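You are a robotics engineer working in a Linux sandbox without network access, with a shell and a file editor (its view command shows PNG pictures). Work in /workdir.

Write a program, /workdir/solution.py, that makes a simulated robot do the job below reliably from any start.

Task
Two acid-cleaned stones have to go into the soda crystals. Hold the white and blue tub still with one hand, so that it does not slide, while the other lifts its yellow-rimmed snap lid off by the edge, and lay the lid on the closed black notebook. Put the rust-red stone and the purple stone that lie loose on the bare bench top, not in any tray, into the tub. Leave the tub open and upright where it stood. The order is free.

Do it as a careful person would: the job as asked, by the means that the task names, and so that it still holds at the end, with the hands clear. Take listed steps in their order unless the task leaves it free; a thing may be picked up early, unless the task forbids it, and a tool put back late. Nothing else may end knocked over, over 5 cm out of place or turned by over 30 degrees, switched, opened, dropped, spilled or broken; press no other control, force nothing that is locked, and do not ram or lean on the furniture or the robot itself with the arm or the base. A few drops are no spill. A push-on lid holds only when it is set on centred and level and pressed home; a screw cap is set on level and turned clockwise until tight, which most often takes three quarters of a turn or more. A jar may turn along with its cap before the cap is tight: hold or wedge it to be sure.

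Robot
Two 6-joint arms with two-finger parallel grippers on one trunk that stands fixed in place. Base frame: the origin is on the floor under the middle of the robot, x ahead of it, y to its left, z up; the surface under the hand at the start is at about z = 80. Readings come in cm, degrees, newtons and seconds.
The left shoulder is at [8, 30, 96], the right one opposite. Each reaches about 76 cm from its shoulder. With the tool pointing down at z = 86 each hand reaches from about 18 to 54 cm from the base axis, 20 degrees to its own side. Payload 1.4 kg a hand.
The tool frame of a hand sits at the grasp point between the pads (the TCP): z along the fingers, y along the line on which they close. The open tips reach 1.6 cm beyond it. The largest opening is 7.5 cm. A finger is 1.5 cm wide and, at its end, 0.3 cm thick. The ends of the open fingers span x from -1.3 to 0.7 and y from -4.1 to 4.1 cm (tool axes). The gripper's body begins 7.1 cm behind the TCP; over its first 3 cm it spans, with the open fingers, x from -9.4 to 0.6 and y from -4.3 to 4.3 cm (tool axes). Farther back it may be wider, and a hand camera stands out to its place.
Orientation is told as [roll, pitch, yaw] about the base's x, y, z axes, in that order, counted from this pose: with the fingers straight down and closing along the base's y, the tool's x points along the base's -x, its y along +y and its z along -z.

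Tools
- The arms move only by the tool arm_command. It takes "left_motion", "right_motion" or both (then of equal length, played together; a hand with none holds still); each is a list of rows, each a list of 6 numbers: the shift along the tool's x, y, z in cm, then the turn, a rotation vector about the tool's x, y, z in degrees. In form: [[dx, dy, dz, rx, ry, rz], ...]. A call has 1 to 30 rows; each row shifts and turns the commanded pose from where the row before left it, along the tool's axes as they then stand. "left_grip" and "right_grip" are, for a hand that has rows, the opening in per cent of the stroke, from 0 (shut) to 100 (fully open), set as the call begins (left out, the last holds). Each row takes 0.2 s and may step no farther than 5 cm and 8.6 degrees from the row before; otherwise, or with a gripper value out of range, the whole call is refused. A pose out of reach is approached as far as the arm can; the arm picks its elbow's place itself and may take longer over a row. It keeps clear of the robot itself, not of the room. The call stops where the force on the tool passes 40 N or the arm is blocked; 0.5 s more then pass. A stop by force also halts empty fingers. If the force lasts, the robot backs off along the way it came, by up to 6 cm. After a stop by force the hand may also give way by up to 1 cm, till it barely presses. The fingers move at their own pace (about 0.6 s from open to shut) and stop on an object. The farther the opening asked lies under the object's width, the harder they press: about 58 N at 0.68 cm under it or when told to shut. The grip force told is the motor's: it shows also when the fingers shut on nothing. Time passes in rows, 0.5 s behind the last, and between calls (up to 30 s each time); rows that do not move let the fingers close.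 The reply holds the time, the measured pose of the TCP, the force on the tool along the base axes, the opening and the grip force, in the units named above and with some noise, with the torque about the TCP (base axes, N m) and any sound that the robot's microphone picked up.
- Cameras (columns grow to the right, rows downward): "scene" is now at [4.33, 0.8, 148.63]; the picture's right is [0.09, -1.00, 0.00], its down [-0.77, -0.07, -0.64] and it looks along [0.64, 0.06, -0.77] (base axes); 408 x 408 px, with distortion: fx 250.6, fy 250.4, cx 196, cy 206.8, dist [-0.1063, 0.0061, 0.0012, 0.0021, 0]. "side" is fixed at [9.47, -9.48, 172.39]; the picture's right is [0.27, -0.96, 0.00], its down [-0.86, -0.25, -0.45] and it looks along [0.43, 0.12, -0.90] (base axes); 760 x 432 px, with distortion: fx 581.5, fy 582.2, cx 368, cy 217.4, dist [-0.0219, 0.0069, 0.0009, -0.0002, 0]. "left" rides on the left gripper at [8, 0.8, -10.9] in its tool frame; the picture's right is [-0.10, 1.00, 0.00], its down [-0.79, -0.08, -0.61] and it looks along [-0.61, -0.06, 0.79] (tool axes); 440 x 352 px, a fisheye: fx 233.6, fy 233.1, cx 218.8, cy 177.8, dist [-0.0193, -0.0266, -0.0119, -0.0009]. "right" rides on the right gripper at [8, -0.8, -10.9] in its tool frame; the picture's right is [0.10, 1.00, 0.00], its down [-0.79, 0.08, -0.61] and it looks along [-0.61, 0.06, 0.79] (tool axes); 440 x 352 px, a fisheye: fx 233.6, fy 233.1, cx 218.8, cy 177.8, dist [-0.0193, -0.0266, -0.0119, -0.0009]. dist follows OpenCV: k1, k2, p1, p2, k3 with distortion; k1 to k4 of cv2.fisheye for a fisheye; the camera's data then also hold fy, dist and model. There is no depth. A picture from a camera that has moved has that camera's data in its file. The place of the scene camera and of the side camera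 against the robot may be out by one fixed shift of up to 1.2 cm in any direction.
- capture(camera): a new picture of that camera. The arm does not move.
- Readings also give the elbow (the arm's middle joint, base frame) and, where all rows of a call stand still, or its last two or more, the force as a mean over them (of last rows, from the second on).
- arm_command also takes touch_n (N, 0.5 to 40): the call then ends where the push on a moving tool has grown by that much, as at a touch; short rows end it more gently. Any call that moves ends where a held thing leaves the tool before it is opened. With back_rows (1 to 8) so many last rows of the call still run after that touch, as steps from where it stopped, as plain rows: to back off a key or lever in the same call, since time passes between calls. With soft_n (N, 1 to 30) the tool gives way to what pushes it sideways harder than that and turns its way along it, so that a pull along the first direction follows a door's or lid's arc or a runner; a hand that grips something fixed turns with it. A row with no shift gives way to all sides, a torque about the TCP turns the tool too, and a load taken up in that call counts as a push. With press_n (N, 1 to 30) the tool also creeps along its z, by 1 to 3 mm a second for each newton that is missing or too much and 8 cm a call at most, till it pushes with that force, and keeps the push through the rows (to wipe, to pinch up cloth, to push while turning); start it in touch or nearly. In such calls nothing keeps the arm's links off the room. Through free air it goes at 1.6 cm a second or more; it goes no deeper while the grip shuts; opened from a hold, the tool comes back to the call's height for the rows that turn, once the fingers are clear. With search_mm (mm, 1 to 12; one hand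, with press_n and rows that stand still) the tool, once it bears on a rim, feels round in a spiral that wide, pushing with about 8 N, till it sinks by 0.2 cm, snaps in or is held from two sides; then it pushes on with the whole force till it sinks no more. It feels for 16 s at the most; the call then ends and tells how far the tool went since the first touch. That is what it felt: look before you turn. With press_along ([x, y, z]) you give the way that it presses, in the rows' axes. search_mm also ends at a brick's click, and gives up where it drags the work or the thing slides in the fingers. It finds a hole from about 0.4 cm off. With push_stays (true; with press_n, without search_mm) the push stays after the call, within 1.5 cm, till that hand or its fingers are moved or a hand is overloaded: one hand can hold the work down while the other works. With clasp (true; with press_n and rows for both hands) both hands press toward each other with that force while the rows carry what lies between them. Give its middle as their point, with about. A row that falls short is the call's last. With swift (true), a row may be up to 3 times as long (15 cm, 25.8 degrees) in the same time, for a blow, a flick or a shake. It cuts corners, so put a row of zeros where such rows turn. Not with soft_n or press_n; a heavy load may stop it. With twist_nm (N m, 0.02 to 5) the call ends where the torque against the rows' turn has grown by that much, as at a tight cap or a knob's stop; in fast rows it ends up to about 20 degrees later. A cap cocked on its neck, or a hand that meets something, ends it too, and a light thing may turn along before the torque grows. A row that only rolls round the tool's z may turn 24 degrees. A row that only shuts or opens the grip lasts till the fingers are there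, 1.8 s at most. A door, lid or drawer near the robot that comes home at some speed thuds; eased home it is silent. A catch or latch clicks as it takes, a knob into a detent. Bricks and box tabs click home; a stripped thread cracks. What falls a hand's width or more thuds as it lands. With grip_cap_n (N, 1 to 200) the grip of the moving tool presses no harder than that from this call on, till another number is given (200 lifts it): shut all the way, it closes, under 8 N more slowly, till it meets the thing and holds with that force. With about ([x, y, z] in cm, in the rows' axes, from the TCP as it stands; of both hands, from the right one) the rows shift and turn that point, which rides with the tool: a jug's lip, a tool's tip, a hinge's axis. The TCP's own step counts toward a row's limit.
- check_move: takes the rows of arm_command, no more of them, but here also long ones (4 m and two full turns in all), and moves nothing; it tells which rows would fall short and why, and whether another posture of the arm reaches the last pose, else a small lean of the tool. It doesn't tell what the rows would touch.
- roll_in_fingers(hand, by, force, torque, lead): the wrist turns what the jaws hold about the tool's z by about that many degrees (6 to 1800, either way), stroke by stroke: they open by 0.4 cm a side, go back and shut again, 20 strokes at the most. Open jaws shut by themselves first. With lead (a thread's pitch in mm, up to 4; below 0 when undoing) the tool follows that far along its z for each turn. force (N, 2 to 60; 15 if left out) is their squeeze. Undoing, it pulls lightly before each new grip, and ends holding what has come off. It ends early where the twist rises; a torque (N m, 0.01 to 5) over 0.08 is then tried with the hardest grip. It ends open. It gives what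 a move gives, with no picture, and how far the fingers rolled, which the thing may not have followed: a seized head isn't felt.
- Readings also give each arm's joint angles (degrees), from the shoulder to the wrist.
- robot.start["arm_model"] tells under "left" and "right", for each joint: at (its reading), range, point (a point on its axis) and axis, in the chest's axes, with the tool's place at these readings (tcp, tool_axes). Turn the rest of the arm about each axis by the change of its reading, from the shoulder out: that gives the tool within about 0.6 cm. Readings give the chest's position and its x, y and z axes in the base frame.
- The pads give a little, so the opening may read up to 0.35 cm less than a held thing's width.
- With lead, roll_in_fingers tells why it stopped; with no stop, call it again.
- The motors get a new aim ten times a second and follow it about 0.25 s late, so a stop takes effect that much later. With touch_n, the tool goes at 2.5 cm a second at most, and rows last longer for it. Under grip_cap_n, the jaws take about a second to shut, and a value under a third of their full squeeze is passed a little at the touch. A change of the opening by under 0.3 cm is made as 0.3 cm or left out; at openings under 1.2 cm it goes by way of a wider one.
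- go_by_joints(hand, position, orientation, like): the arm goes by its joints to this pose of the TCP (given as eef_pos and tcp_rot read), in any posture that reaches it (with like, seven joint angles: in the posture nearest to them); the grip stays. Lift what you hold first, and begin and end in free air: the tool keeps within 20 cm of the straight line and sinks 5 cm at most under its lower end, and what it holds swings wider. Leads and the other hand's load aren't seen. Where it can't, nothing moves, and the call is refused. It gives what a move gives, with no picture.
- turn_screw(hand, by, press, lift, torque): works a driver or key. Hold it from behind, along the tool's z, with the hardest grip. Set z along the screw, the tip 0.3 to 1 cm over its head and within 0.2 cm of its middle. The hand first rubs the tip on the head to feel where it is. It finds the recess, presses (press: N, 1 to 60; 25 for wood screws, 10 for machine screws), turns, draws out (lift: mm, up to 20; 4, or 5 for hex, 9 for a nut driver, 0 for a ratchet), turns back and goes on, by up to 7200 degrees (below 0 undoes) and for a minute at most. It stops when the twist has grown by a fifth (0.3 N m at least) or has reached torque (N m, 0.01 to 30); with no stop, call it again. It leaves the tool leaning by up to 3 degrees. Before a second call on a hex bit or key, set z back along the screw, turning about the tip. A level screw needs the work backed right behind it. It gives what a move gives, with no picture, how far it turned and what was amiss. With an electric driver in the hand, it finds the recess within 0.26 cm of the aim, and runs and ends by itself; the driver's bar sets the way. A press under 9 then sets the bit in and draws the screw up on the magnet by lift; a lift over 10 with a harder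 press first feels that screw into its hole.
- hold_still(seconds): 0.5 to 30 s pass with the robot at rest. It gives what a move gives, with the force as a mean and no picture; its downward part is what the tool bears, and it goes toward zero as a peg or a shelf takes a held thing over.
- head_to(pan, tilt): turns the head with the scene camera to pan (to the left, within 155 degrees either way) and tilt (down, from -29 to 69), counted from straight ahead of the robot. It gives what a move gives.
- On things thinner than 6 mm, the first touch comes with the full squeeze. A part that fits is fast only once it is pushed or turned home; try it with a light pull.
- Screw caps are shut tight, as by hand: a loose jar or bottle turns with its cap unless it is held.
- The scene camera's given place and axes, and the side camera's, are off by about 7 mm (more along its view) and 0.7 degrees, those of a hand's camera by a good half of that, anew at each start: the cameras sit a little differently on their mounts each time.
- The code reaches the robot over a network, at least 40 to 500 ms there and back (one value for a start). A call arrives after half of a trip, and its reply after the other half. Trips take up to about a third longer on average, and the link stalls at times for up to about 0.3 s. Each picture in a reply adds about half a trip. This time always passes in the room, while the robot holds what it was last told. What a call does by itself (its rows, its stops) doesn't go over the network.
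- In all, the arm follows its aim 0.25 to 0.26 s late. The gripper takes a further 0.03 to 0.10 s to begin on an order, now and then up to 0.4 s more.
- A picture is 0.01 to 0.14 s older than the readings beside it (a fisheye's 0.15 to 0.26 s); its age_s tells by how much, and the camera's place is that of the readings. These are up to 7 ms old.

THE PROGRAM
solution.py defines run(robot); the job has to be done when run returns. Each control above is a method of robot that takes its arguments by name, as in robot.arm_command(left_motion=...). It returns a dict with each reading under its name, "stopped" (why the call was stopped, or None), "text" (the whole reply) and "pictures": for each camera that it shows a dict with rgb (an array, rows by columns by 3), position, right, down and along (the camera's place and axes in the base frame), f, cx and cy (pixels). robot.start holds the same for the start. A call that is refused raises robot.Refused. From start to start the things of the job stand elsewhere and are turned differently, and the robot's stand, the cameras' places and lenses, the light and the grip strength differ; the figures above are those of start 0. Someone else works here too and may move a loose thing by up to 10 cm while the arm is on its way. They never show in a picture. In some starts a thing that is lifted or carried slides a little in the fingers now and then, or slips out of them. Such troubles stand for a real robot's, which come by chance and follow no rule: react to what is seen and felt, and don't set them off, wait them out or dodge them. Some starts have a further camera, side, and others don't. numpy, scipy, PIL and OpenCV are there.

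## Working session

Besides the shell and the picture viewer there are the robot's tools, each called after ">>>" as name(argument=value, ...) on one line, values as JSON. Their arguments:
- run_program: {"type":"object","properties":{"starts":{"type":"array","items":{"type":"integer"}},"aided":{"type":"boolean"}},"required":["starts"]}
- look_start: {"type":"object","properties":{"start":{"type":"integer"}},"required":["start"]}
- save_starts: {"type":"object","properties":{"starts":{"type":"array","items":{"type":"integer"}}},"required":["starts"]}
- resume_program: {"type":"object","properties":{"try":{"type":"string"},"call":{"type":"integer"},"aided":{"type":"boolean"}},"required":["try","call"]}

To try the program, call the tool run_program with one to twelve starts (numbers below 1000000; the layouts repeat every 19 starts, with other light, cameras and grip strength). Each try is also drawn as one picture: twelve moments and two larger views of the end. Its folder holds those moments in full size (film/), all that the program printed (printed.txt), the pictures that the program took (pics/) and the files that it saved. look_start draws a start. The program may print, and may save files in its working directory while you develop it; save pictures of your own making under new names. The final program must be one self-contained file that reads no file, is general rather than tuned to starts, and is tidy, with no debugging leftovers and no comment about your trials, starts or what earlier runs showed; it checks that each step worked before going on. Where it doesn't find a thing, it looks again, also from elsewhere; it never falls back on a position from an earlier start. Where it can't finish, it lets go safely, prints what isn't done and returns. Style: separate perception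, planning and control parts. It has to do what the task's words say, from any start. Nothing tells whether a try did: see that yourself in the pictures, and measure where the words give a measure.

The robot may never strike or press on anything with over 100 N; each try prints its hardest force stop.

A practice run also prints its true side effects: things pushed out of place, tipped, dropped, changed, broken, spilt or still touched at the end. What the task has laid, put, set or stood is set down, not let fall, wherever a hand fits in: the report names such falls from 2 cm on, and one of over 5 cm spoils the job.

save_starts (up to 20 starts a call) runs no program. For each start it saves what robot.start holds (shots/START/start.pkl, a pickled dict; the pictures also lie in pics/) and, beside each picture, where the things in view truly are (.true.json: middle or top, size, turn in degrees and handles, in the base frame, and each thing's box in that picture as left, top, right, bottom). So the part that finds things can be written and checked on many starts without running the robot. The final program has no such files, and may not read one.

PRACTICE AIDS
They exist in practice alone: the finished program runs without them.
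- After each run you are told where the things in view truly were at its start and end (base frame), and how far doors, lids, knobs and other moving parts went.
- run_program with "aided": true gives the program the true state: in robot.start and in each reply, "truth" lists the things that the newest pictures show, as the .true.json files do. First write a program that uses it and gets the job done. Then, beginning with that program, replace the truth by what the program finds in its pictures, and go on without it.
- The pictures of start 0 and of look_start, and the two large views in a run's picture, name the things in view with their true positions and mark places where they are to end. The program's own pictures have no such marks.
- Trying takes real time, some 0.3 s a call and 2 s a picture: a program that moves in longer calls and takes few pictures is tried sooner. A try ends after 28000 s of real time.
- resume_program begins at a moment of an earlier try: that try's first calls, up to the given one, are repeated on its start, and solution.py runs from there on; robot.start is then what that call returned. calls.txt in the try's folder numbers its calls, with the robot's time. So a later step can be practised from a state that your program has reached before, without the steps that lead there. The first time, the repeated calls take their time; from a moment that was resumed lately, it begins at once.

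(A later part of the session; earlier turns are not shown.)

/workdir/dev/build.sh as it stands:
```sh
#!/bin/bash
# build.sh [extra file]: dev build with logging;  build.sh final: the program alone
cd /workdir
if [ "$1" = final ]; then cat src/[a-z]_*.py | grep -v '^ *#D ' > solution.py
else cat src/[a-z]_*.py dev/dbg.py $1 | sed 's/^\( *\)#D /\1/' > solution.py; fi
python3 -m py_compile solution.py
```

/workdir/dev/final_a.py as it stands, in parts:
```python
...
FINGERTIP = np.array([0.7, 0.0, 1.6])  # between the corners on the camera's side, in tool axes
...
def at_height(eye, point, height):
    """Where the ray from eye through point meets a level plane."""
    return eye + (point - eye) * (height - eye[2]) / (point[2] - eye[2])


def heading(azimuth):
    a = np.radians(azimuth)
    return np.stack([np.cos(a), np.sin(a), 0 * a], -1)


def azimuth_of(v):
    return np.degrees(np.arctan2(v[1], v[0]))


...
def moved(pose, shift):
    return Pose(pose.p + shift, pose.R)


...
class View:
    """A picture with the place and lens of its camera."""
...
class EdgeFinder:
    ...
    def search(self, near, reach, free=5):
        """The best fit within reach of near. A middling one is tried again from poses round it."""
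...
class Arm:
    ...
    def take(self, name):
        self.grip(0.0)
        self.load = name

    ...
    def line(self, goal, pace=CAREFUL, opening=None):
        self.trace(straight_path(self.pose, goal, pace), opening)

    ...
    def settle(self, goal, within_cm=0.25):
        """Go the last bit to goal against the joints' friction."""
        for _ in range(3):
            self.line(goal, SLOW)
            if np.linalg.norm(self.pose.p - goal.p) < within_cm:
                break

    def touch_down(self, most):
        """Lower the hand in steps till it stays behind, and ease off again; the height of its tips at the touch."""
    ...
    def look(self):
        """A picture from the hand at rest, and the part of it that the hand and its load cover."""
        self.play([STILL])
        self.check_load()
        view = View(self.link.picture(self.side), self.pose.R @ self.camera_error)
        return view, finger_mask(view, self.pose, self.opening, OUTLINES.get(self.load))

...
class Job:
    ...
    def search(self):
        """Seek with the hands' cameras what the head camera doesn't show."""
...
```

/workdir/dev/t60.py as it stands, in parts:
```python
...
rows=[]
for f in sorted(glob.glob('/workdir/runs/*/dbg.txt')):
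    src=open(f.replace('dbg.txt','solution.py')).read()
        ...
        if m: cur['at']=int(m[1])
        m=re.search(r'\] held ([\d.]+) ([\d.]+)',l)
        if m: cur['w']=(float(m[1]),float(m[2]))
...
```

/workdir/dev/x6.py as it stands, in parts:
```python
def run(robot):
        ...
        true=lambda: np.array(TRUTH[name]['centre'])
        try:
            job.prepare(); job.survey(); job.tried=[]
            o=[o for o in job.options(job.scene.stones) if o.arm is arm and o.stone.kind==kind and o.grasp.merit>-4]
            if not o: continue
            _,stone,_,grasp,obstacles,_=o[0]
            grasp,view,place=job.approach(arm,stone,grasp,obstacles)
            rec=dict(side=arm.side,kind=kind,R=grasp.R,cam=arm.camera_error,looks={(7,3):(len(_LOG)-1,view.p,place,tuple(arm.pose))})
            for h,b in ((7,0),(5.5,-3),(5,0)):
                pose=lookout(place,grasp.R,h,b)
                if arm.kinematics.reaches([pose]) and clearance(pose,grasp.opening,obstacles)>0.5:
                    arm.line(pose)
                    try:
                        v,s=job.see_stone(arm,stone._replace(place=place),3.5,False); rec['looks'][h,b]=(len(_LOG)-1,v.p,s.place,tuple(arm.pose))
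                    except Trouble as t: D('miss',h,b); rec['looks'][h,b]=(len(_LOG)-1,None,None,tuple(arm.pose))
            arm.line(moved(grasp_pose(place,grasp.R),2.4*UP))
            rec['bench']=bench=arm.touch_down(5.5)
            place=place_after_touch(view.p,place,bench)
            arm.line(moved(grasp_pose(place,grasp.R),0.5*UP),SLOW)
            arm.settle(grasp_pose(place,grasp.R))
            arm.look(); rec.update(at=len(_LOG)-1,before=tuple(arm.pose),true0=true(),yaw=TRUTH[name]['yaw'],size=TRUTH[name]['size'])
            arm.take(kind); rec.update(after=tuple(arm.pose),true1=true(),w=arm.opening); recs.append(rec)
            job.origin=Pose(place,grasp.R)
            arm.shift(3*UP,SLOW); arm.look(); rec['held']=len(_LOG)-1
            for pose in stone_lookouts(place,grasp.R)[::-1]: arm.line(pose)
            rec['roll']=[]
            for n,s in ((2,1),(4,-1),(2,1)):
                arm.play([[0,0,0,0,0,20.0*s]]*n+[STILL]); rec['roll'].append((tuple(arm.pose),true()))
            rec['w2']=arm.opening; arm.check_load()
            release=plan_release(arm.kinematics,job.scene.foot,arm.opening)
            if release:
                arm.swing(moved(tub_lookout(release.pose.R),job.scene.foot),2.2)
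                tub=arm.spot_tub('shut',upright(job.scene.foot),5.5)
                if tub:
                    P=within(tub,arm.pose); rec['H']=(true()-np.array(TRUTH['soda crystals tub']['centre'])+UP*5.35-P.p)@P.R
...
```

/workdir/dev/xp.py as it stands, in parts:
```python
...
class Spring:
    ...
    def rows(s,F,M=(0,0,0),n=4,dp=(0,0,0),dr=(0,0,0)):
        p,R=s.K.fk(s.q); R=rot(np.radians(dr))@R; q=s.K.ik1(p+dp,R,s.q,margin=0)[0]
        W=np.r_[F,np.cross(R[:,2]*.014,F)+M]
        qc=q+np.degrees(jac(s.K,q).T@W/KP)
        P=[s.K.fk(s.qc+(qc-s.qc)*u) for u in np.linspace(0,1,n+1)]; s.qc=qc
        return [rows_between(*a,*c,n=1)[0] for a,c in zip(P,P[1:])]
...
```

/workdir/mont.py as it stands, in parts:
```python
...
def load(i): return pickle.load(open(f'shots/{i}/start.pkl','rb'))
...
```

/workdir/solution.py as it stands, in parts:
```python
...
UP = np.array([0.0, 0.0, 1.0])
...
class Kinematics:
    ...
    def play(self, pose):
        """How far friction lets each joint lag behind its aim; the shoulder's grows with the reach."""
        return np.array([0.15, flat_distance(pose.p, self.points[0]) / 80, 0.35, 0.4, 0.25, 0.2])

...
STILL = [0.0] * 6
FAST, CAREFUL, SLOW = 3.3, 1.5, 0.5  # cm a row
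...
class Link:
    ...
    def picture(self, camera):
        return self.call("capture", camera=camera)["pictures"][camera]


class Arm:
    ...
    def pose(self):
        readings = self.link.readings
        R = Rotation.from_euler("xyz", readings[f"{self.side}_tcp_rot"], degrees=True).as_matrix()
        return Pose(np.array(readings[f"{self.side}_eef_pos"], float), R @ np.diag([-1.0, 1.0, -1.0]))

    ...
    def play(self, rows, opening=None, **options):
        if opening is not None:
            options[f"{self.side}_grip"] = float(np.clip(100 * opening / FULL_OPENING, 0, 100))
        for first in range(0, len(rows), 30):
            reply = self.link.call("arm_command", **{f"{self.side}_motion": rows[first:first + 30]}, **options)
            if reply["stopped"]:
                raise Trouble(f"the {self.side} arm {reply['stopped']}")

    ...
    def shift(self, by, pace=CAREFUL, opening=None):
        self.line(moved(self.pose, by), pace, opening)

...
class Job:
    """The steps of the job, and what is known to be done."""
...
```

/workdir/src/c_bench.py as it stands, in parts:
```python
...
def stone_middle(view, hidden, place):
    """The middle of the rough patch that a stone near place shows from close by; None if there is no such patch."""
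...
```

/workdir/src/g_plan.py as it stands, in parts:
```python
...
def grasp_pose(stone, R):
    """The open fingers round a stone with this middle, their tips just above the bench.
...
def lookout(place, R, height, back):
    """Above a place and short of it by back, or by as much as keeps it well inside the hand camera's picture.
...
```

```bash
cd /workdir; cp dev/final_a.py solution.py; cat > dev/t62.py <<'E'
import glob,pickle,sys,numpy as np
sys.path.insert(0,'/workdir/dev')
from final_a import *
np.set_printoptions(precision=2,suppress=True,linewidth=220)
K=((7,3),(7,0),(5.5,-3),(5,0)); rows=[]
for f in sorted(glob.glob('/workdir/runs/*/recs.pkl')):
    for r in pickle.load(open(f,'rb')):
        r['run']=f.split('/')[-2]; R=r['R']; h=heading(azimuth_of(R[:,2])); r['dip']=dip=np.degrees(-np.arcsin(R[2,2])); s,c=np.sin(np.radians(dip)),np.cos(np.radians(dip))
        r['x']=np.nan
        if len(r.get('roll',[]))>=2:
            (A,ta),(B,tb)=r['roll'][:2]; d=(ta-A[0])-(tb-B[0]); e=A[1][:,0]-B[1][:,0]; r['x']=d@e/(e@e)
        H=r.get('H',np.full(3,np.nan))
        r['slide']=((r['true1']-r['true0'])-(r['after'][0]-r['before'][0]))@h
        r['aH']=-(H[0]-0.7)*s+(H[2]-1.6)*c-r['slide']; r['upH']=-(H[0]-0.7)*c-(H[2]-1.6)*s
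        r['aX']=(0.7-r['x'])/s-1.2*c/s-r['slide']
        tip=r['before'][0]+r['before'][1]@FINGERTIP
        r['est']=np.array([(at_height(r['looks'][k][1],r['looks'][k][2],r['bench']+1.4)-tip)@h if k in r['looks'] and r['looks'][k][1] is not None else np.nan for k in K])
        rows.append(r)
if __name__=='__main__':
    for r in rows:
        print(r['run'][-3:],r['side'][0],r['kind'][0],'dip%.0f t%.2f'%(r['dip'],r['bench']),'w',r['w'],r.get('w2'),r.get('w3'),'sl%5.2f aH%5.2f up%5.2f aX%5.2f'%(r['slide'],r['aH'],r['upH'],r['aX']),r['aX']-r['est'],[k for k in r['looks'] if r['looks'][k][1] is None] or '')
    for lab in ('aX','aH'):
        E=np.array([r[lab]-r['est'] for r in rows]); ok=~np.isnan(E).any(1)
        print(lab,'now mean %.2f sd %.2f'%(np.nanmean([r[lab] for r in rows]),np.nanstd([r[lab] for r in rows])),np.nanmean(E,0),np.nanstd(E,0),ok.sum(),E[ok].std(0))
E
python3 dev/t62.py
```

```text
139 l r dip52 t81.96 w 3.14 3.05 None sl 0.88 aH  nan up  nan aX 0.13 [ 0.26 -1.77   nan -0.74] 
139 r p dip46 t79.66 w 3.5 3.42 3.42 sl-0.01 aH  nan up  nan aX-0.47 [0.87 0.61  nan 0.64] 
206 l r dip46 t80.06 w 3.42 3.42 3.42 sl-0.01 aH 0.72 up 1.03 aX 0.49 [1.26 0.62  nan 0.73] 
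206 r r dip68 t80.58 w 3.42 3.36 3.36 sl 0.25 aH 0.04 up 1.09 aX-0.54 [-0.42 -0.11 -0.04  0.1 ] 
206 r p dip41 t81.92 w 2.94 2.77 2.77 sl 0.84 aH 1.02 up 0.99 aX 0.19 [ 0.31 -0.79   nan  0.  ] 
209 l r dip68 t79.92 w 3.15 3.15 3.15 sl 0.12 aH 0.60 up 0.88 aX 0.46 [1.03 0.93 1.1  1.19] 
209 l p dip60 t79.61 w 3.5 3.46 3.46 sl-0.08 aH 0.04 up 1.05 aX-0.29 [0.81 0.54  nan 0.48] 
209 r r dip52 t81.43 w 3.27 3.27 3.27 sl 0.31 aH 1.25 up 1.03 aX 0.55 [0.57 0.62 0.66 0.85] 
209 r p dip60 t81.05 w 4.03 4.03 3.99 sl 0.06 aH 0.81 up 0.90 aX 0.10 [-0.07 -0.34   nan -0.09] 
234 l r dip46 t81.64 w 3.21 3.21 3.15 sl-0.64 aH-0.13 up 0.69 aX-1.21 [-0.86 -1.23 -2.83 -0.72] 
234 r r dip52 t79.74 w 4.29 4.29 4.29 sl-0.16 aH  nan up  nan aX-0.45 [0.7  0.61 0.32 0.49] 
234 r p dip46 t79.71 w 3.27 3.24 3.12 sl-0.10 aH  nan up  nan aX-0.74 [0.55 0.48  nan 0.39] 
236 l r dip52 t80.37 w 3.2 3.2 3.2 sl 0.11 aH 0.33 up 1.01 aX-0.07 [0.46 0.34  nan 0.45] 
236 r r dip68 t79.99 w 4.33 4.33 4.29 sl-0.43 aH 0.15 up 0.83 aX-0.30 [0.14 0.05 0.25 0.16] 
236 r p dip41 t80.33 w 4.21 4.21 4.21 sl-0.07 aH 0.16 up 1.18 aX-0.33 [0.48 0.56  nan 0.81] 
238 l p dip52 t79.06 w 3.59 3.59 3.56 sl 0.00 aH-0.27 up 1.11 aX-0.37 [1.43 1.08 0.89 1.06] 
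238 r r dip68 t79.94 w 4.44 4.39 4.39 sl-0.10 aH 0.37 up 0.95 aX 0.01 [0.52 0.39 0.33 0.38] 
238 r p dip68 t79.99 w 4.16 4.16 4.16 sl-0.14 aH 0.37 up 0.96 aX 0.01 [0.54 0.42 0.35 0.3 ] 
240 l r dip68 t79.38 w 3.42 3.38 3.38 sl-0.42 aH 0.33 up 1.02 aX 0.31 [1.46 1.07 0.62 0.86] 
240 l p dip60 t79.11 w 3.34 None None sl-0.28 aH  nan up  nan aX-0.42 [1.19 1.07 1.28 0.72] 
240 r r dip68 t80.47 w 4.37 4.37 4.37 sl 0.20 aH 0.14 up 1.06 aX-0.63 [-0.36 -0.24 -0.18 -0.12] 
245 l r dip60 t80.41 w 4.42 4.42 4.41 sl-0.05 aH 0.03 up 1.02 aX-0.60 [-0.35 -0.06   nan -0.4 ] 
245 r r dip68 t79.65 w 3.4 3.39 3.39 sl 0.06 aH 0.46 up 1.07 aX 0.51 [1.41 1.29 1.16 1.19] 
245 r p dip52 t79.39 w 3.51 3.44 3.38 sl-0.30 aH-0.31 up 0.98 aX-0.43 [0.78 0.48 0.   0.57] 
aX now mean -0.17 sd 0.44 [0.53 0.28 0.28 0.39] [0.61 0.73 0.97 0.52] 14 [0.71 0.65 0.97 0.52]
aH now mean 0.32 sd 0.41 [0.92 0.73 0.58 0.85] [0.42 0.38 0.77 0.33] 12 [0.46 0.41 0.77 0.34]
```

```bash
cd /workdir; grep -n "grip_cap" src/*.py; grep -l grip_cap_n runs/*/solution.py | sed 's/_start.*//' | uniq | tr '\n' ' '; cat > dev/x5.py <<'E'

def run(robot):
    job=Job(robot); arm=job.right
    def say(tag):
        t=TRUTH.get('field-found fluorite'); print(tag,arm.opening,job.link.readings['right_grip_force'],t and (np.array(t['centre'])-arm.pose.p,t.get('tilt'),t.get('yaw')))
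    job.link.picture('right'); say('begin')
    arm.play([STILL]*8,0.0,grip_cap_n=15); arm.load='purple stone'; say('take')
    try:
        arm.shift(3*UP,SLOW); say('lift')
        for k in range(16):
            arm.shift((-1)**k*8*heading(120),2.2); k%2 and say(k)
    except Trouble as t: print(t); job.link.picture('scene'); say('end')
E
dev/build.sh dev/x5.py
```

```text
runs/011 runs/013 runs/014 runs/015 runs/051 
```

>>> resume_program(try="062_start245", call=144, aided=true)

```text
start 245: the program ran to its end; ended at 204 s after 13 calls; force stops 0; side effects: none; picture: runs/068_start245/film.png
truly, at the start (base frame, cm): soda crystals tub middle [42.3, 13.0, 85.4], turned 176.0 degrees; field-found jasper middle [46.5, -10.2, 81.4], turned -144.0 degrees; field-found fluorite middle [64.1, -12.4, 81.4], turned 164.0 degrees; notebook middle [52.0, 35.0, 80.6], turned -90.0 degrees; lid middle [42.3, 13.0, 90.6], turned 176.0 degrees; microfibre cloth middle [53.1, -55.1, 80.3], its own corners [[36.5, -38.1, 80.3], [36.3, -70.5, 80.4], [68.6, -71.3, 80.3], [68.8, -39.0, 80.5]], 100% lying open; green stilbite note middle [71.2, 28.4, 80.8], its own corners [[69.0, 31.4, 80.8], [68.9, 25.6, 80.8], [74.1, 26.7, 80.8], [73.8, 30.5, 80.8]], 100% lying open; peach stilbite on basalt middle [71.8, 28.2, 82.0], turned -90.0 degrees; red agate geode middle [71.5, 35.5, 81.9], turned -90.0 degrees; nail brush middle [71.0, -41.0, 81.7], turned -80.0 degrees; green bismuth note middle [72.4, 22.0, 80.8], its own corners [[70.1, 24.3, 80.9], [69.6, 20.1, 80.8], [74.8, 19.3, 80.8], [74.6, 24.8, 80.8]], 100% lying open; narrow geode half middle [72.6, 38.2, 81.7], turned -90.0 degrees; bismuth crystal middle [72.2, 20.6, 81.6], turned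 -90.0 degrees; dark blue dyed geode half middle [71.1, 44.9, 81.7], turned -90.0 degrees; big amethyst cluster middle [71.2, 12.7, 82.9], turned -90.0 degrees; pink geodes note middle [72.5, 45.3, 80.8], its own corners [[69.6, 47.6, 80.8], [70.4, 42.7, 80.8], [74.7, 42.7, 80.8], [75.5, 47.6, 80.8]], 100% lying open
truly, at the end (base frame, cm): soda crystals tub middle [42.6, 12.7, 85.4], turned 173.0 degrees; field-found fluorite middle [59.8, -9.0, 81.4], turned -137.0 degrees; porcelain streak plate middle [74.0, -7.0, 80.3], turned -90.0 degrees; steel pin magnet middle [74.0, -19.0, 81.3], turned -90.0 degrees; big amethyst cluster middle [71.2, 12.7, 82.9], turned -90.0 degrees; pale amethyst middle [75.9, 10.9, 82.9], turned -90.0 degrees; small dark amethyst middle [78.3, 10.1, 81.8], turned -90.0 degrees; long dark amethyst middle [75.5, 15.9, 82.4], turned -90.0 degrees; grey and purple jasper middle [81.9, 12.2, 82.2], turned -90.0 degrees; bismuth crystal middle [72.2, 20.6, 81.6], turned -90.0 degrees; field-found quartz middle [89.6, -10.4, 81.8], turned -90.0 degrees; green bismuth note middle [72.4, 22.0, 80.8], its own corners [[70.1, 24.3, 80.9], [69.6, 20.1, 80.8], [74.8, 19.3, 80.8], [74.6, 24.8, 80.8]], 100% lying open; pink jasper note middle [85.4, 12.2, 80.8], its own corners [[83.0, 14.9, 80.8], [84.0, 8.6, 80.8], [87.9, 10.2, 80.8], [88.5, 13.8, 80.8]], 100% lying open; alabaster slab middle [75.9, 22.0, 81.4], turned -90.0 degrees; lid middle [52.0, 34.4, 81.8], turned -165.0 degrees; red banded jasper middle [87.3, 12.3, 82.3], turned -90.0 degrees
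begin 7.48 0.0 (array([-0.43,  0.06,  0.2 ]), 0, 164.0)
take 3.46 13.2 (array([-0.56, -0.55,  0.15]), 1, 178.0)
lift 3.46 12.7 (array([-0.67, -0.5 , -0.04]), 1, 178.0)
1 3.46 12.7 (array([-0.75, -0.35,  0.07]), 1, 178.0)
3 3.46 12.8 (array([-0.79, -0.21,  0.  ]), 1, 178.0)
5 3.46 12.2 (array([-0.74, -0.34,  0.09]), 1, 178.0)
7 3.34 16.3 (array([-0.83, -0.28, -0.03]), 4, -178.0)
the right arm stopped in row 4 (right hand): the held thing left the tool; the commanded pose is now the measured one
end 1.09 0.1 (array([-0.33, -3.53, -1.41]), 0, -137.0)
```

```bash
cd /workdir; cp dev/final_a.py solution.py; cat > dev/t63.py <<'E'
from t62 import *
import re
t=np.array([r['bench'] for r in rows])-80; dip=np.array([r['dip'] for r in rows])-55
est=np.array([r['est'] for r in rows]); sl=np.array([r['slide'] for r in rows])
aX=np.array([r['aX'] for r in rows]); aH=np.array([r['aH'] for r in rows])
print('aH-aX vs touch',np.polyfit(t[~np.isnan(aH)],(aH-aX)[~np.isnan(aH)],1))
for name,lab in (('aX',aX),('aX+sl',aX+sl),('aH',aH),('aH+sl',aH+sl)):
    print(name,'now %.2f sd %.2f'%(np.nanmean(lab),np.nanstd(lab)))
    for k in (0,1,3):
        y=lab-est[:,k]; ok=~np.isnan(y)
        A=np.c_[np.ones(len(t)),np.clip(t,-1,0.7)][ok]; c=np.linalg.lstsq(A,y[ok],rcond=None)[0]
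        print('   ',K[k],'mean %.2f sd %.2f'%(y[ok].mean(),y[ok].std()),'fit',c,'sd %.2f'%(y[ok]-A@c).std())
W={'p':[],'r':[]}
for f in sorted(glob.glob('/workdir/runs/*/dbg.txt')):
    k=None
    for l in open(f):
        m=re.search(r'\] pick (.)',l)
        if m: k=m[1]
        m=re.search(r'\] held ([\d.]+) ([\d.]+)',l)
        if m and k in W: W[k].append(float(m[2]))
for r in rows: W[r['kind'][0]].append(r['w'])
for k in W: print(k,len(W[k]),np.array(sorted(w for w in W[k] if 1<w<3.8)))
from PIL import Image
ims=[]
for r in sorted(rows,key=lambda r:r['aX']+r['slide']):
    d=pickle.load(open(f"/workdir/runs/{r['run']}/cap{r['held']:03d}.pkl",'rb')); v=View(d['pic'],r['after'][1]@r['cam'])
    im=np.asarray(d['pic']['rgb'])[120:220,160:280].astype(float); im=np.clip(255*(im/255)**0.6,0,255).astype(np.uint8)
    im=cv2.resize(im,(216,180),interpolation=cv2.INTER_CUBIC); cv2.putText(im,'%s %.2f d%.0f w%.2f'%(r['run'][-3:],r['aX']+r['slide'],r['dip'],r['w']),(2,12),0,0.42,(0,255,255)); ims.append(im)
Image.fromarray(np.vstack([np.hstack(ims[i:i+6]) for i in range(0,24,6)])).save('/tmp/held.png')
E
cd dev; python3 t63.py
```

```text
aH-aX vs touch [0.34 0.34]
aX now -0.17 sd 0.44
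    (7, 3) mean 0.53 sd 0.61 fit [ 0.56 -0.91] sd 0.39
    (7, 0) mean 0.28 sd 0.73 fit [ 0.31 -1.06] sd 0.48
    (5, 0) mean 0.39 sd 0.52 fit [ 0.41 -0.66] sd 0.40
aX+sl now -0.17 sd 0.66
    (7, 3) mean 0.53 sd 0.68 fit [ 0.55 -0.6 ] sd 0.60
    (7, 0) mean 0.28 sd 0.67 fit [ 0.3  -0.74] sd 0.55
    (5, 0) mean 0.39 sd 0.57 fit [ 0.4  -0.34] sd 0.54
aH now 0.32 sd 0.41
    (7, 3) mean 0.92 sd 0.42 fit [ 0.97 -0.51] sd 0.34
    (7, 0) mean 0.73 sd 0.38 fit [ 0.78 -0.42] sd 0.32
    (5, 0) mean 0.85 sd 0.33 fit [ 0.86 -0.14] sd 0.32
aH+sl now 0.31 sd 0.64
    (7, 3) mean 0.90 sd 0.57 fit [ 0.93 -0.27] sd 0.55
    (7, 0) mean 0.72 sd 0.50 fit [ 0.74 -0.19] sd 0.49
    (5, 0) mean 0.83 sd 0.52 fit [0.82 0.1 ] sd 0.52
p 116 [2.79 2.81 2.91 2.94 3.   3.07 3.07 3.09 3.1  3.15 3.17 3.24 3.27 3.29 3.3  3.3  3.3  3.32 3.33 3.33 3.34 3.34 3.34 3.35 3.35 3.36 3.37 3.37 3.37 3.37 3.38 3.38 3.39 3.4  3.42 3.42 3.43 3.44 3.44 3.46 3.46 3.46 3.46
 3.47 3.48 3.48 3.48 3.48 3.5  3.5  3.5  3.5  3.5  3.5  3.5  3.51 3.52 3.52 3.53 3.57 3.59 3.65 3.67 3.72]
r 107 [2.92 2.96 2.98 3.07 3.08 3.08 3.1  3.11 3.12 3.13 3.13 3.14 3.14 3.15 3.15 3.15 3.18 3.18 3.18 3.19 3.19 3.19 3.19 3.19 3.19 3.2  3.2  3.21 3.22 3.22 3.22 3.22 3.22 3.22 3.22 3.22 3.26 3.26 3.26 3.26 3.26 3.27 3.3
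 3.3  3.3  3.33 3.33 3.33 3.33 3.33 3.34 3.34 3.34 3.34 3.36 3.37 3.37 3.38 3.38 3.38 3.4  3.4  3.41 3.42 3.42 3.42 3.42 3.56 3.56]
```

View /tmp/held.png

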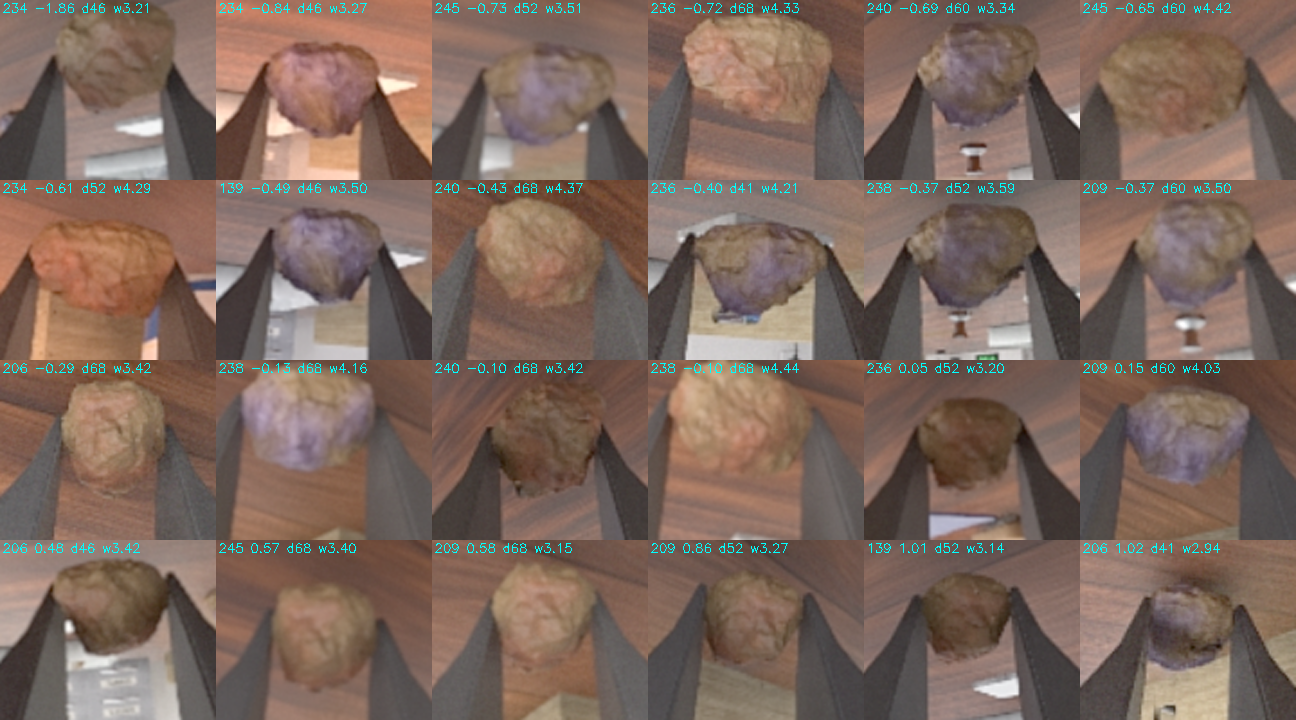

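```bash
cd /workdir; mkdir -p dev/old; for d in runs/067_*; do mv $d/recs.pkl $d/recs_a.pkl; done; python3 - <<'E'
s=open('/workdir/dev/x6.py').read()
a=s.index("            for h,b in"); b=s.index("            arm.look(); rec.update(at=")
s=s[:a]+'''            arm.line(moved(grasp_pose(place,grasp.R),2.4*UP))
            rec['bench']=bench=arm.touch_down(5.5)
            place=at_height(view.p,place,bench+1.4); seen=[]
            for h,b in ((7,0),(5,0)):
                arm.line(lookout(place,grasp.R,h,b)); v,hid=arm.look(); m=stone_middle(v,hid,place)
                rec['looks'][h,b]=(len(_LOG)-1,None if m is None else v.p,m,tuple(arm.pose))
                if m is not None: seen.append(m)
            place=np.mean(seen or [place],0)+(-0.4-0.3*np.clip(bench-80,-1,0.7))*heading(azimuth_of(grasp.R[:,2]))
            arm.line(moved(grasp_pose(place,grasp.R),0.5*UP),SLOW)
            arm.settle(grasp_pose(place,grasp.R))
            z0=arm.pose.p[2]; arm.shift(-0.5*UP,SLOW); rec['down']=(z0-arm.pose.p[2],job.link.readings[arm.side+'_ft_force'][2])
'''+s[b:]
s=s.replace("arm.take(kind);","arm.play([STILL]*8,0.0,grip_cap_n=15); arm.load=kind;")
open('/workdir/dev/x7.py','w').write(s)
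E
dev/build.sh dev/x7.py
```

```text
(no output)
```

>>> run_program(starts=[245,234,206,209,238,139,240], aided=true)

```text
start 245: the program ran to its end; ended at 190 s after 145 calls; force stops 0; side effects: none; picture: runs/069_start245/film.png
truly, at the start (base frame, cm): soda crystals tub middle [42.3, 13.0, 85.4], turned 176.0 degrees; field-found jasper middle [46.5, -10.2, 81.4], turned -144.0 degrees; field-found fluorite middle [64.1, -12.4, 81.4], turned 164.0 degrees; notebook middle [52.0, 35.0, 80.6], turned -90.0 degrees; lid middle [42.3, 13.0, 90.6], turned 176.0 degrees; microfibre cloth middle [53.1, -55.1, 80.3], its own corners [[36.5, -38.1, 80.3], [36.3, -70.5, 80.4], [68.6, -71.3, 80.3], [68.8, -39.0, 80.5]], 100% lying open; green stilbite note middle [71.2, 28.4, 80.8], its own corners [[69.0, 31.4, 80.8], [68.9, 25.6, 80.8], [74.1, 26.7, 80.8], [73.8, 30.5, 80.8]], 100% lying open; peach stilbite on basalt middle [71.8, 28.2, 82.0], turned -90.0 degrees; red agate geode middle [71.5, 35.5, 81.9], turned -90.0 degrees; nail brush middle [71.0, -41.0, 81.7], turned -80.0 degrees; green bismuth note middle [72.4, 22.0, 80.8], its own corners [[70.1, 24.3, 80.9], [69.6, 20.1, 80.8], [74.8, 19.3, 80.8], [74.6, 24.8, 80.8]], 100% lying open; narrow geode half middle [72.6, 38.2, 81.7], turned -90.0 degrees; bismuth crystal middle [72.2, 20.6, 81.6], turned -90.0 degrees; dark blue dyed geode half middle [71.1, 44.9, 81.7], turned -90.0 degrees; big amethyst cluster middle [71.2, 12.7, 82.9], turned -90.0 degrees; pink geodes note middle [72.5, 45.3, 80.8], its own corners [[69.6, 47.6, 80.8], [70.4, 42.7, 80.8], [74.7, 42.7, 80.8], [75.5, 47.6, 80.8]], 100% lying open
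truly, at the end (base frame, cm): soda crystals tub middle [42.3, 13.0, 85.4], turned 176.0 degrees; field-found jasper middle [46.4, -10.5, 81.4], turned -147.0 degrees; field-found fluorite middle [67.4, -22.1, 81.4], turned -130.0 degrees; steel pin magnet middle [74.0, -19.0, 81.3], turned -90.0 degrees; porcelain streak plate middle [74.0, -7.0, 80.3], turned -90.0 degrees; big amethyst cluster middle [71.2, 12.7, 82.9], turned -90.0 degrees; pale amethyst middle [75.9, 10.9, 82.9], turned -90.0 degrees; field-found quartz middle [89.6, -10.4, 81.8], turned -90.0 degrees; nail brush middle [71.0, -41.0, 81.7], turned -80.0 degrees; small dark amethyst middle [78.3, 10.1, 81.8], turned -90.0 degrees; lid middle [42.3, 13.0, 90.6], turned 176.0 degrees; white plastic tray middle [93.0, -15.0, 81.2], turned -90.0 degrees; notebook middle [52.0, 35.0, 80.6], turned -90.0 degrees; long dark amethyst middle [75.5, 15.9, 82.4], turned -90.0 degrees; grey and purple jasper middle [81.9, 12.2, 82.2], turned -90.0 degrees; pink jasper note middle [85.4, 12.2, 80.8], its own corners [[83.0, 14.9, 80.8], [84.0, 8.6, 80.8], [87.9, 10.2, 80.8], [88.5, 13.8, 80.8]], 100% lying open
the right arm stopped in row 4 (right hand): the held thing left the tool; the commanded pose is now the measured one

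start 234: the program ran to its end; ended at 259 s after 146 calls; force stops 0; side effects: none; picture: runs/069_start234/film.png
truly, at the start (base frame, cm): soda crystals tub middle [64.0, 15.7, 85.4], turned 73.0 degrees; field-found jasper middle [58.4, 1.6, 81.4], turned 88.0 degrees; field-found fluorite middle [68.9, -12.8, 81.4], turned 9.0 degrees; notebook middle [57.0, 35.0, 80.6], turned -90.0 degrees; lid middle [64.0, 15.7, 90.6], turned 73.0 degrees; microfibre cloth middle [58.1, -55.1, 80.3], its own corners [[41.5, -38.1, 80.3], [41.3, -70.5, 80.4], [73.6, -71.3, 80.3], [73.8, -39.0, 80.5]], 100% lying open; green stilbite note middle [76.2, 28.4, 80.8], its own corners [[74.0, 31.4, 80.8], [73.9, 25.6, 80.8], [79.1, 26.7, 80.8], [78.8, 30.5, 80.8]], 100% lying open; small bismuth bar middle [75.3, 19.9, 81.2], turned -90.0 degrees; peach stilbite on basalt middle [76.8, 28.2, 82.0], turned -90.0 degrees; red agate geode middle [76.5, 35.5, 81.9], turned -90.0 degrees; nail brush middle [76.0, -41.0, 81.7], turned -80.0 degrees; green bismuth note middle [77.4, 22.0, 80.8], its own corners [[75.1, 24.3, 80.9], [74.6, 20.1, 80.8], [79.8, 19.3, 80.8], [79.6, 24.8, 80.8]], 100% lying open; narrow geode half middle [77.6, 38.2, 81.7], turned -90.0 degrees; bismuth crystal middle [77.2, 20.6, 81.6], turned -90.0 degrees; dark blue dyed geode half middle [76.1, 44.9, 81.7], turned -90.0 degrees; big amethyst cluster middle [76.2, 12.7, 82.9], turned -90.0 degrees
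truly, at the end (base frame, cm): soda crystals tub middle [64.0, 15.7, 85.4], turned 73.0 degrees; field-found jasper middle [57.7, 1.9, 81.4], turned 110.0 degrees; field-found fluorite middle [68.7, -12.7, 81.4], turned 10.0 degrees; porcelain streak plate middle [79.0, -7.0, 80.3], turned -90.0 degrees; steel pin magnet middle [79.0, -19.0, 81.3], turned -90.0 degrees; field-found quartz middle [94.6, -10.4, 81.8], turned -90.0 degrees; big amethyst cluster middle [76.2, 12.7, 82.9], turned -90.0 degrees; pale amethyst middle [80.9, 10.9, 82.9], turned -90.0 degrees; small dark amethyst middle [83.3, 10.1, 81.8], turned -90.0 degrees; nail brush middle [76.0, -41.0, 81.7], turned -80.0 degrees; white plastic tray middle [98.0, -15.0, 81.2], turned -90.0 degrees; lid middle [64.0, 15.7, 90.6], turned 73.0 degrees; long dark amethyst middle [80.5, 15.9, 82.4], turned -90.0 degrees; grey and purple jasper middle [86.9, 12.2, 82.2], turned -90.0 degrees; notebook middle [57.0, 35.0, 80.6], turned -90.0 degrees; small bismuth bar middle [75.3, 19.9, 81.2], turned -90.0 degrees

start 206: the program ran to its end; ended at 215 s after 144 calls; force stops 0; side effects: none; picture: runs/069_start206/film.png
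truly, at the start (base frame, cm): soda crystals tub middle [43.9, 0.2, 85.4], turned 39.0 degrees; field-found jasper middle [48.9, -12.2, 81.4], turned -157.0 degrees; field-found fluorite middle [62.3, -3.4, 81.4], turned 168.0 degrees; notebook middle [47.0, 30.0, 80.6], turned -90.0 degrees; red agate geode middle [66.5, 30.5, 81.9], turned -90.0 degrees; green stilbite note middle [66.2, 23.4, 80.8], its own corners [[64.0, 26.4, 80.8], [63.9, 20.6, 80.8], [69.1, 21.7, 80.8], [68.8, 25.5, 80.8]], 100% lying open; peach stilbite on basalt middle [66.8, 23.2, 82.0], turned -90.0 degrees; narrow geode half middle [67.6, 33.2, 81.7], turned -90.0 degrees; dark blue dyed geode half middle [66.1, 39.9, 81.7], turned -90.0 degrees; lid middle [43.9, 0.2, 90.6], turned 39.0 degrees; small bismuth bar middle [65.3, 14.9, 81.2], turned -90.0 degrees; pink geodes note middle [67.5, 40.3, 80.8], its own corners [[64.6, 42.6, 80.8], [65.4, 37.7, 80.8], [69.7, 37.7, 80.8], [70.5, 42.6, 80.8]], 100% lying open; steel pin magnet middle [69.0, -24.0, 81.3], turned -90.0 degrees; green bismuth note middle [67.4, 17.0, 80.8], its own corners [[65.1, 19.3, 80.9], [64.6, 15.1, 80.8], [69.8, 14.3, 80.8], [69.6, 19.8, 80.8]], 100% lying open; nail brush middle [66.0, -46.0, 81.7], turned -80.0 degrees; bismuth crystal middle [67.2, 15.6, 81.6], turned -90.0 degrees
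truly, at the end (base frame, cm): soda crystals tub middle [43.9, 0.2, 85.4], turned 39.0 degrees; field-found jasper middle [40.0, -18.4, 81.4], turned 176.0 degrees; field-found fluorite middle [51.9, -9.9, 81.3], turned 75.0 degrees; lid middle [43.9, 0.2, 90.6], turned 39.0 degrees; porcelain streak plate middle [69.0, -12.0, 80.3], turned -90.0 degrees; big amethyst cluster middle [66.2, 7.7, 82.9], turned -90.0 degrees; pale amethyst middle [70.9, 5.9, 82.9], turned -90.0 degrees; steel pin magnet middle [69.0, -24.0, 81.3], turned -90.0 degrees; small dark amethyst middle [73.3, 5.1, 81.8], turned -90.0 degrees; small bismuth bar middle [65.3, 14.9, 81.2], turned -90.0 degrees; long dark amethyst middle [70.5, 10.9, 82.4], turned -90.0 degrees; bismuth crystal middle [67.2, 15.6, 81.6], turned -90.0 degrees; green bismuth note middle [67.4, 17.0, 80.8], its own corners [[65.1, 19.3, 80.9], [64.6, 15.1, 80.8], [69.8, 14.3, 80.8], [69.6, 19.8, 80.8]], 100% lying open; grey and purple jasper middle [76.9, 7.2, 82.2], turned -90.0 degrees; notebook middle [47.0, 30.0, 80.6], turned -90.0 degrees; alabaster slab middle [70.9, 17.0, 81.4], turned -90.0 degrees
the left arm stopped in row 13 (left hand): the held thing left the tool; the commanded pose is now the measured one
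the right arm stopped in row 7 (right hand): the held thing left the tool; the commanded pose is now the measured one

start 209: the program ran to its end; ended at 271 s after 188 calls; force stops 0; side effects: none; picture: runs/069_start209/film.png
truly, at the start (base frame, cm): soda crystals tub middle [44.2, 16.5, 85.4], turned 25.0 degrees; field-found jasper middle [51.2, 4.4, 81.4], turned -169.0 degrees; field-found fluorite middle [54.9, -4.7, 81.4], turned 132.0 degrees; lid middle [44.2, 16.5, 90.6], turned 25.0 degrees; notebook middle [47.0, 40.0, 80.6], turned -90.0 degrees; microfibre cloth middle [48.1, -50.1, 80.3], its own corners [[31.5, -33.1, 80.3], [31.3, -65.5, 80.4], [63.6, -66.3, 80.3], [63.8, -34.0, 80.5]], 100% lying open; small bismuth bar middle [65.3, 24.9, 81.2], turned -90.0 degrees; nail brush middle [66.0, -36.0, 81.7], turned -80.0 degrees; green stilbite note middle [66.2, 33.4, 80.8], its own corners [[64.0, 36.4, 80.8], [63.9, 30.6, 80.8], [69.1, 31.7, 80.8], [68.8, 35.5, 80.8]], 100% lying open; peach stilbite on basalt middle [66.8, 33.2, 82.0], turned -90.0 degrees; green bismuth note middle [67.4, 27.0, 80.8], its own corners [[65.1, 29.3, 80.9], [64.6, 25.1, 80.8], [69.8, 24.3, 80.8], [69.6, 29.8, 80.8]], 100% lying open; bismuth crystal middle [67.2, 25.6, 81.6], turned -90.0 degrees; red agate geode middle [66.5, 40.5, 81.9], turned -90.0 degrees; big amethyst cluster middle [66.2, 17.7, 82.9], turned -90.0 degrees; narrow geode half middle [67.6, 43.2, 81.7], turned -90.0 degrees; alabaster slab middle [70.9, 27.0, 81.4], turned -90.0 degrees
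truly, at the end (base frame, cm): soda crystals tub middle [44.0, 16.9, 85.4], turned 26.0 degrees; field-found jasper middle [60.0, 11.4, 81.3], turned 64.0 degrees; field-found fluorite middle [55.0, -5.3, 81.4], turned 134.0 degrees; porcelain streak plate middle [69.0, -2.0, 80.3], turned -90.0 degrees; steel pin magnet middle [69.0, -14.0, 81.3], turned -90.0 degrees; big amethyst cluster middle [66.2, 17.7, 82.9], turned -90.0 degrees; lid middle [44.0, 16.9, 90.6], turned 26.0 degrees; pale amethyst middle [70.9, 15.9, 82.9], turned -90.0 degrees; small dark amethyst middle [73.3, 15.1, 81.8], turned -90.0 degrees; field-found quartz middle [84.6, -5.4, 81.8], turned -90.0 degrees; long dark amethyst middle [70.5, 20.9, 82.4], turned -90.0 degrees; grey and purple jasper middle [76.9, 17.2, 82.2], turned -90.0 degrees; small bismuth bar middle [65.3, 24.9, 81.2], turned -90.0 degrees; nail brush middle [66.0, -36.0, 81.7], turned -80.0 degrees; bismuth crystal middle [67.2, 25.6, 81.6], turned -90.0 degrees; white plastic tray middle [88.0, -10.0, 81.2], turned -90.0 degrees
the right arm stopped in row 7 (right hand): the held thing left the tool; the commanded pose is now the measured one

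start 238: the program ran to its end; ended at 230 s after 157 calls; force stops 0; side effects: none; picture: runs/069_start238/film.png
truly, at the start (base frame, cm): soda crystals tub middle [50.5, 13.0, 85.4], turned 133.0 degrees; field-found jasper middle [55.6, -19.7, 81.4], turned -109.0 degrees; field-found fluorite middle [54.9, -7.2, 81.4], turned 121.0 degrees; notebook middle [52.0, 30.0, 80.6], turned -90.0 degrees; lid middle [50.5, 13.0, 90.6], turned 133.0 degrees; red agate geode middle [71.5, 30.5, 81.9], turned -90.0 degrees; green stilbite note middle [71.2, 23.4, 80.8], its own corners [[69.0, 26.4, 80.8], [68.9, 20.6, 80.8], [74.1, 21.7, 80.8], [73.8, 25.5, 80.8]], 100% lying open; dark blue dyed geode half middle [71.1, 39.9, 81.7], turned -90.0 degrees; peach stilbite on basalt middle [71.8, 23.2, 82.0], turned -90.0 degrees; narrow geode half middle [72.6, 33.2, 81.7], turned -90.0 degrees; microfibre cloth middle [53.1, -60.1, 80.3], its own corners [[36.5, -43.1, 80.3], [36.3, -75.5, 80.4], [68.6, -76.3, 80.3], [68.8, -44.0, 80.5]], 100% lying open; steel pin magnet middle [74.0, -24.0, 81.3], turned -90.0 degrees; pink geodes note middle [72.5, 40.3, 80.8], its own corners [[69.6, 42.6, 80.8], [70.4, 37.7, 80.8], [74.7, 37.7, 80.8], [75.5, 42.6, 80.8]], 100% lying open; nail brush middle [71.0, -46.0, 81.7], turned -80.0 degrees; green bismuth note middle [72.4, 17.0, 80.8], its own corners [[70.1, 19.3, 80.9], [69.6, 15.1, 80.8], [74.8, 14.3, 80.8], [74.6, 19.8, 80.8]], 100% lying open; bismuth crystal middle [72.2, 15.6, 81.6], turned -90.0 degrees
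truly, at the end (base frame, cm): soda crystals tub middle [50.5, 13.0, 85.4], turned 133.0 degrees; field-found jasper middle [55.4, -19.6, 81.4], turned -115.0 degrees; field-found fluorite middle [54.7, -7.5, 81.4], turned 125.0 degrees; porcelain streak plate middle [74.0, -12.0, 80.3], turned -90.0 degrees; big amethyst cluster middle [71.2, 7.7, 82.9], turned -90.0 degrees; lid middle [50.5, 13.0, 90.6], turned 133.0 degrees; steel pin magnet middle [74.0, -24.0, 81.3], turned -90.0 degrees; pale amethyst middle [75.9, 5.9, 82.9], turned -90.0 degrees; small dark amethyst middle [78.3, 5.1, 81.8], turned -90.0 degrees; long dark amethyst middle [75.5, 10.9, 82.4], turned -90.0 degrees; bismuth crystal middle [72.2, 15.6, 81.6], turned -90.0 degrees; green bismuth note middle [72.4, 17.0, 80.8], its own corners [[70.1, 19.3, 80.9], [69.6, 15.1, 80.8], [74.8, 14.3, 80.8], [74.6, 19.8, 80.8]], 100% lying open; grey and purple jasper middle [81.9, 7.2, 82.2], turned -90.0 degrees; alabaster slab middle [75.9, 17.0, 81.4], turned -90.0 degrees; pink jasper note middle [85.4, 7.2, 80.8], its own corners [[83.0, 9.9, 80.8], [84.0, 3.6, 80.8], [87.9, 5.2, 80.8], [88.5, 8.8, 80.8]], 100% lying open; green magnesite note middle [77.3, 18.1, 80.8], its own corners [[74.3, 20.3, 80.9], [75.0, 15.6, 80.8], [79.0, 14.8, 80.8], [79.9, 20.7, 80.8]], 100% lying open

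start 139: the program ran to its end; ended at 215 s after 149 calls; force stops 0; side effects: none; picture: runs/069_start139/film.png
truly, at the start (base frame, cm): soda crystals tub middle [64.0, 15.7, 85.4], turned 73.0 degrees; field-found jasper middle [58.4, 1.6, 81.4], turned 88.0 degrees; field-found fluorite middle [68.9, -12.8, 81.4], turned 9.0 degrees; notebook middle [57.0, 35.0, 80.6], turned -90.0 degrees; lid middle [64.0, 15.7, 90.6], turned 73.0 degrees; microfibre cloth middle [58.1, -55.1, 80.3], its own corners [[41.5, -38.1, 80.3], [41.3, -70.5, 80.4], [73.6, -71.3, 80.3], [73.8, -39.0, 80.5]], 100% lying open; green stilbite note middle [76.2, 28.4, 80.8], its own corners [[74.0, 31.4, 80.8], [73.9, 25.6, 80.8], [79.1, 26.7, 80.8], [78.8, 30.5, 80.8]], 100% lying open; small bismuth bar middle [75.3, 19.9, 81.2], turned -90.0 degrees; peach stilbite on basalt middle [76.8, 28.2, 82.0], turned -90.0 degrees; red agate geode middle [76.5, 35.5, 81.9], turned -90.0 degrees; nail brush middle [76.0, -41.0, 81.7], turned -80.0 degrees; green bismuth note middle [77.4, 22.0, 80.8], its own corners [[75.1, 24.3, 80.9], [74.6, 20.1, 80.8], [79.8, 19.3, 80.8], [79.6, 24.8, 80.8]], 100% lying open; narrow geode half middle [77.6, 38.2, 81.7], turned -90.0 degrees; bismuth crystal middle [77.2, 20.6, 81.6], turned -90.0 degrees; dark blue dyed geode half middle [76.1, 44.9, 81.7], turned -90.0 degrees; big amethyst cluster middle [76.2, 12.7, 82.9], turned -90.0 degrees
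truly, at the end (base frame, cm): soda crystals tub middle [64.0, 15.7, 85.4], turned 73.0 degrees; field-found jasper middle [58.5, 2.2, 81.4], turned 103.0 degrees; field-found fluorite middle [68.9, -13.1, 81.4], turned 12.0 degrees; steel pin magnet middle [79.0, -19.0, 81.3], turned -90.0 degrees; porcelain streak plate middle [79.0, -7.0, 80.3], turned -90.0 degrees; field-found quartz middle [94.6, -10.4, 81.8], turned -90.0 degrees; big amethyst cluster middle [76.2, 12.7, 82.9], turned -90.0 degrees; pale amethyst middle [80.9, 10.9, 82.9], turned -90.0 degrees; small dark amethyst middle [83.3, 10.1, 81.8], turned -90.0 degrees; nail brush middle [76.0, -41.0, 81.7], turned -80.0 degrees; white plastic tray middle [98.0, -15.0, 81.2], turned -90.0 degrees; lid middle [64.0, 15.7, 90.6], turned 73.0 degrees; long dark amethyst middle [80.5, 15.9, 82.4], turned -90.0 degrees; grey and purple jasper middle [86.9, 12.2, 82.2], turned -90.0 degrees; notebook middle [57.0, 35.0, 80.6], turned -90.0 degrees; pink jasper note middle [90.4, 12.2, 80.8], its own corners [[88.0, 14.9, 80.8], [89.0, 8.6, 80.8], [92.9, 10.2, 80.8], [93.5, 13.8, 80.8]], 100% lying open
the purple stone isn't where it was seen

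start 240: the program ran to its end; ended at 333 s after 198 calls; force stops 0; side effects: none; picture: runs/069_start240/film.png
truly, at the start (base frame, cm): soda crystals tub middle [44.1, 16.7, 85.4], turned 76.0 degrees; field-found jasper middle [37.5, -9.1, 81.4], turned -104.0 degrees; field-found fluorite middle [52.9, -5.7, 81.4], turned 117.0 degrees; notebook middle [47.0, 35.0, 80.6], turned -90.0 degrees; lid middle [44.1, 16.7, 90.6], turned 76.0 degrees; microfibre cloth middle [48.1, -55.1, 80.3], its own corners [[31.5, -38.1, 80.3], [31.3, -70.5, 80.4], [63.6, -71.3, 80.3], [63.8, -39.0, 80.5]], 100% lying open; green stilbite note middle [66.2, 28.4, 80.8], its own corners [[64.0, 31.4, 80.8], [63.9, 25.6, 80.8], [69.1, 26.7, 80.8], [68.8, 30.5, 80.8]], 100% lying open; peach stilbite on basalt middle [66.8, 28.2, 82.0], turned -90.0 degrees; red agate geode middle [66.5, 35.5, 81.9], turned -90.0 degrees; small bismuth bar middle [65.3, 19.9, 81.2], turned -90.0 degrees; nail brush middle [66.0, -41.0, 81.7], turned -80.0 degrees; green bismuth note middle [67.4, 22.0, 80.8], its own corners [[65.1, 24.3, 80.9], [64.6, 20.1, 80.8], [69.8, 19.3, 80.8], [69.6, 24.8, 80.8]], 100% lying open; narrow geode half middle [67.6, 38.2, 81.7], turned -90.0 degrees; bismuth crystal middle [67.2, 20.6, 81.6], turned -90.0 degrees; dark blue dyed geode half middle [66.1, 44.9, 81.7], turned -90.0 degrees; steel pin magnet middle [69.0, -19.0, 81.3], turned -90.0 degrees
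truly, at the end (base frame, cm): soda crystals tub middle [44.1, 16.7, 85.4], turned 76.0 degrees; field-found jasper middle [37.2, -8.6, 81.4], turned -87.0 degrees; field-found fluorite middle [52.6, -5.4, 81.4], turned 114.0 degrees; porcelain streak plate middle [69.0, -7.0, 80.3], turned -90.0 degrees; steel pin magnet middle [69.0, -19.0, 81.3], turned -90.0 degrees; big amethyst cluster middle [66.2, 12.7, 82.9], turned -90.0 degrees; pale amethyst middle [70.9, 10.9, 82.9], turned -90.0 degrees; lid middle [44.1, 16.7, 90.6], turned 76.0 degrees; small dark amethyst middle [73.3, 10.1, 81.8], turned -90.0 degrees; long dark amethyst middle [70.5, 15.9, 82.4], turned -90.0 degrees; small bismuth bar middle [65.3, 19.9, 81.2], turned -90.0 degrees; bismuth crystal middle [67.2, 20.6, 81.6], turned -90.0 degrees; grey and purple jasper middle [76.9, 12.2, 82.2], turned -90.0 degrees; green bismuth note middle [67.4, 22.0, 80.8], its own corners [[65.1, 24.3, 80.9], [64.6, 20.1, 80.8], [69.8, 19.3, 80.8], [69.6, 24.8, 80.8]], 100% lying open; field-found quartz middle [84.6, -10.4, 81.8], turned -90.0 degrees; alabaster slab middle [70.9, 22.0, 81.4], turned -90.0 degrees
```

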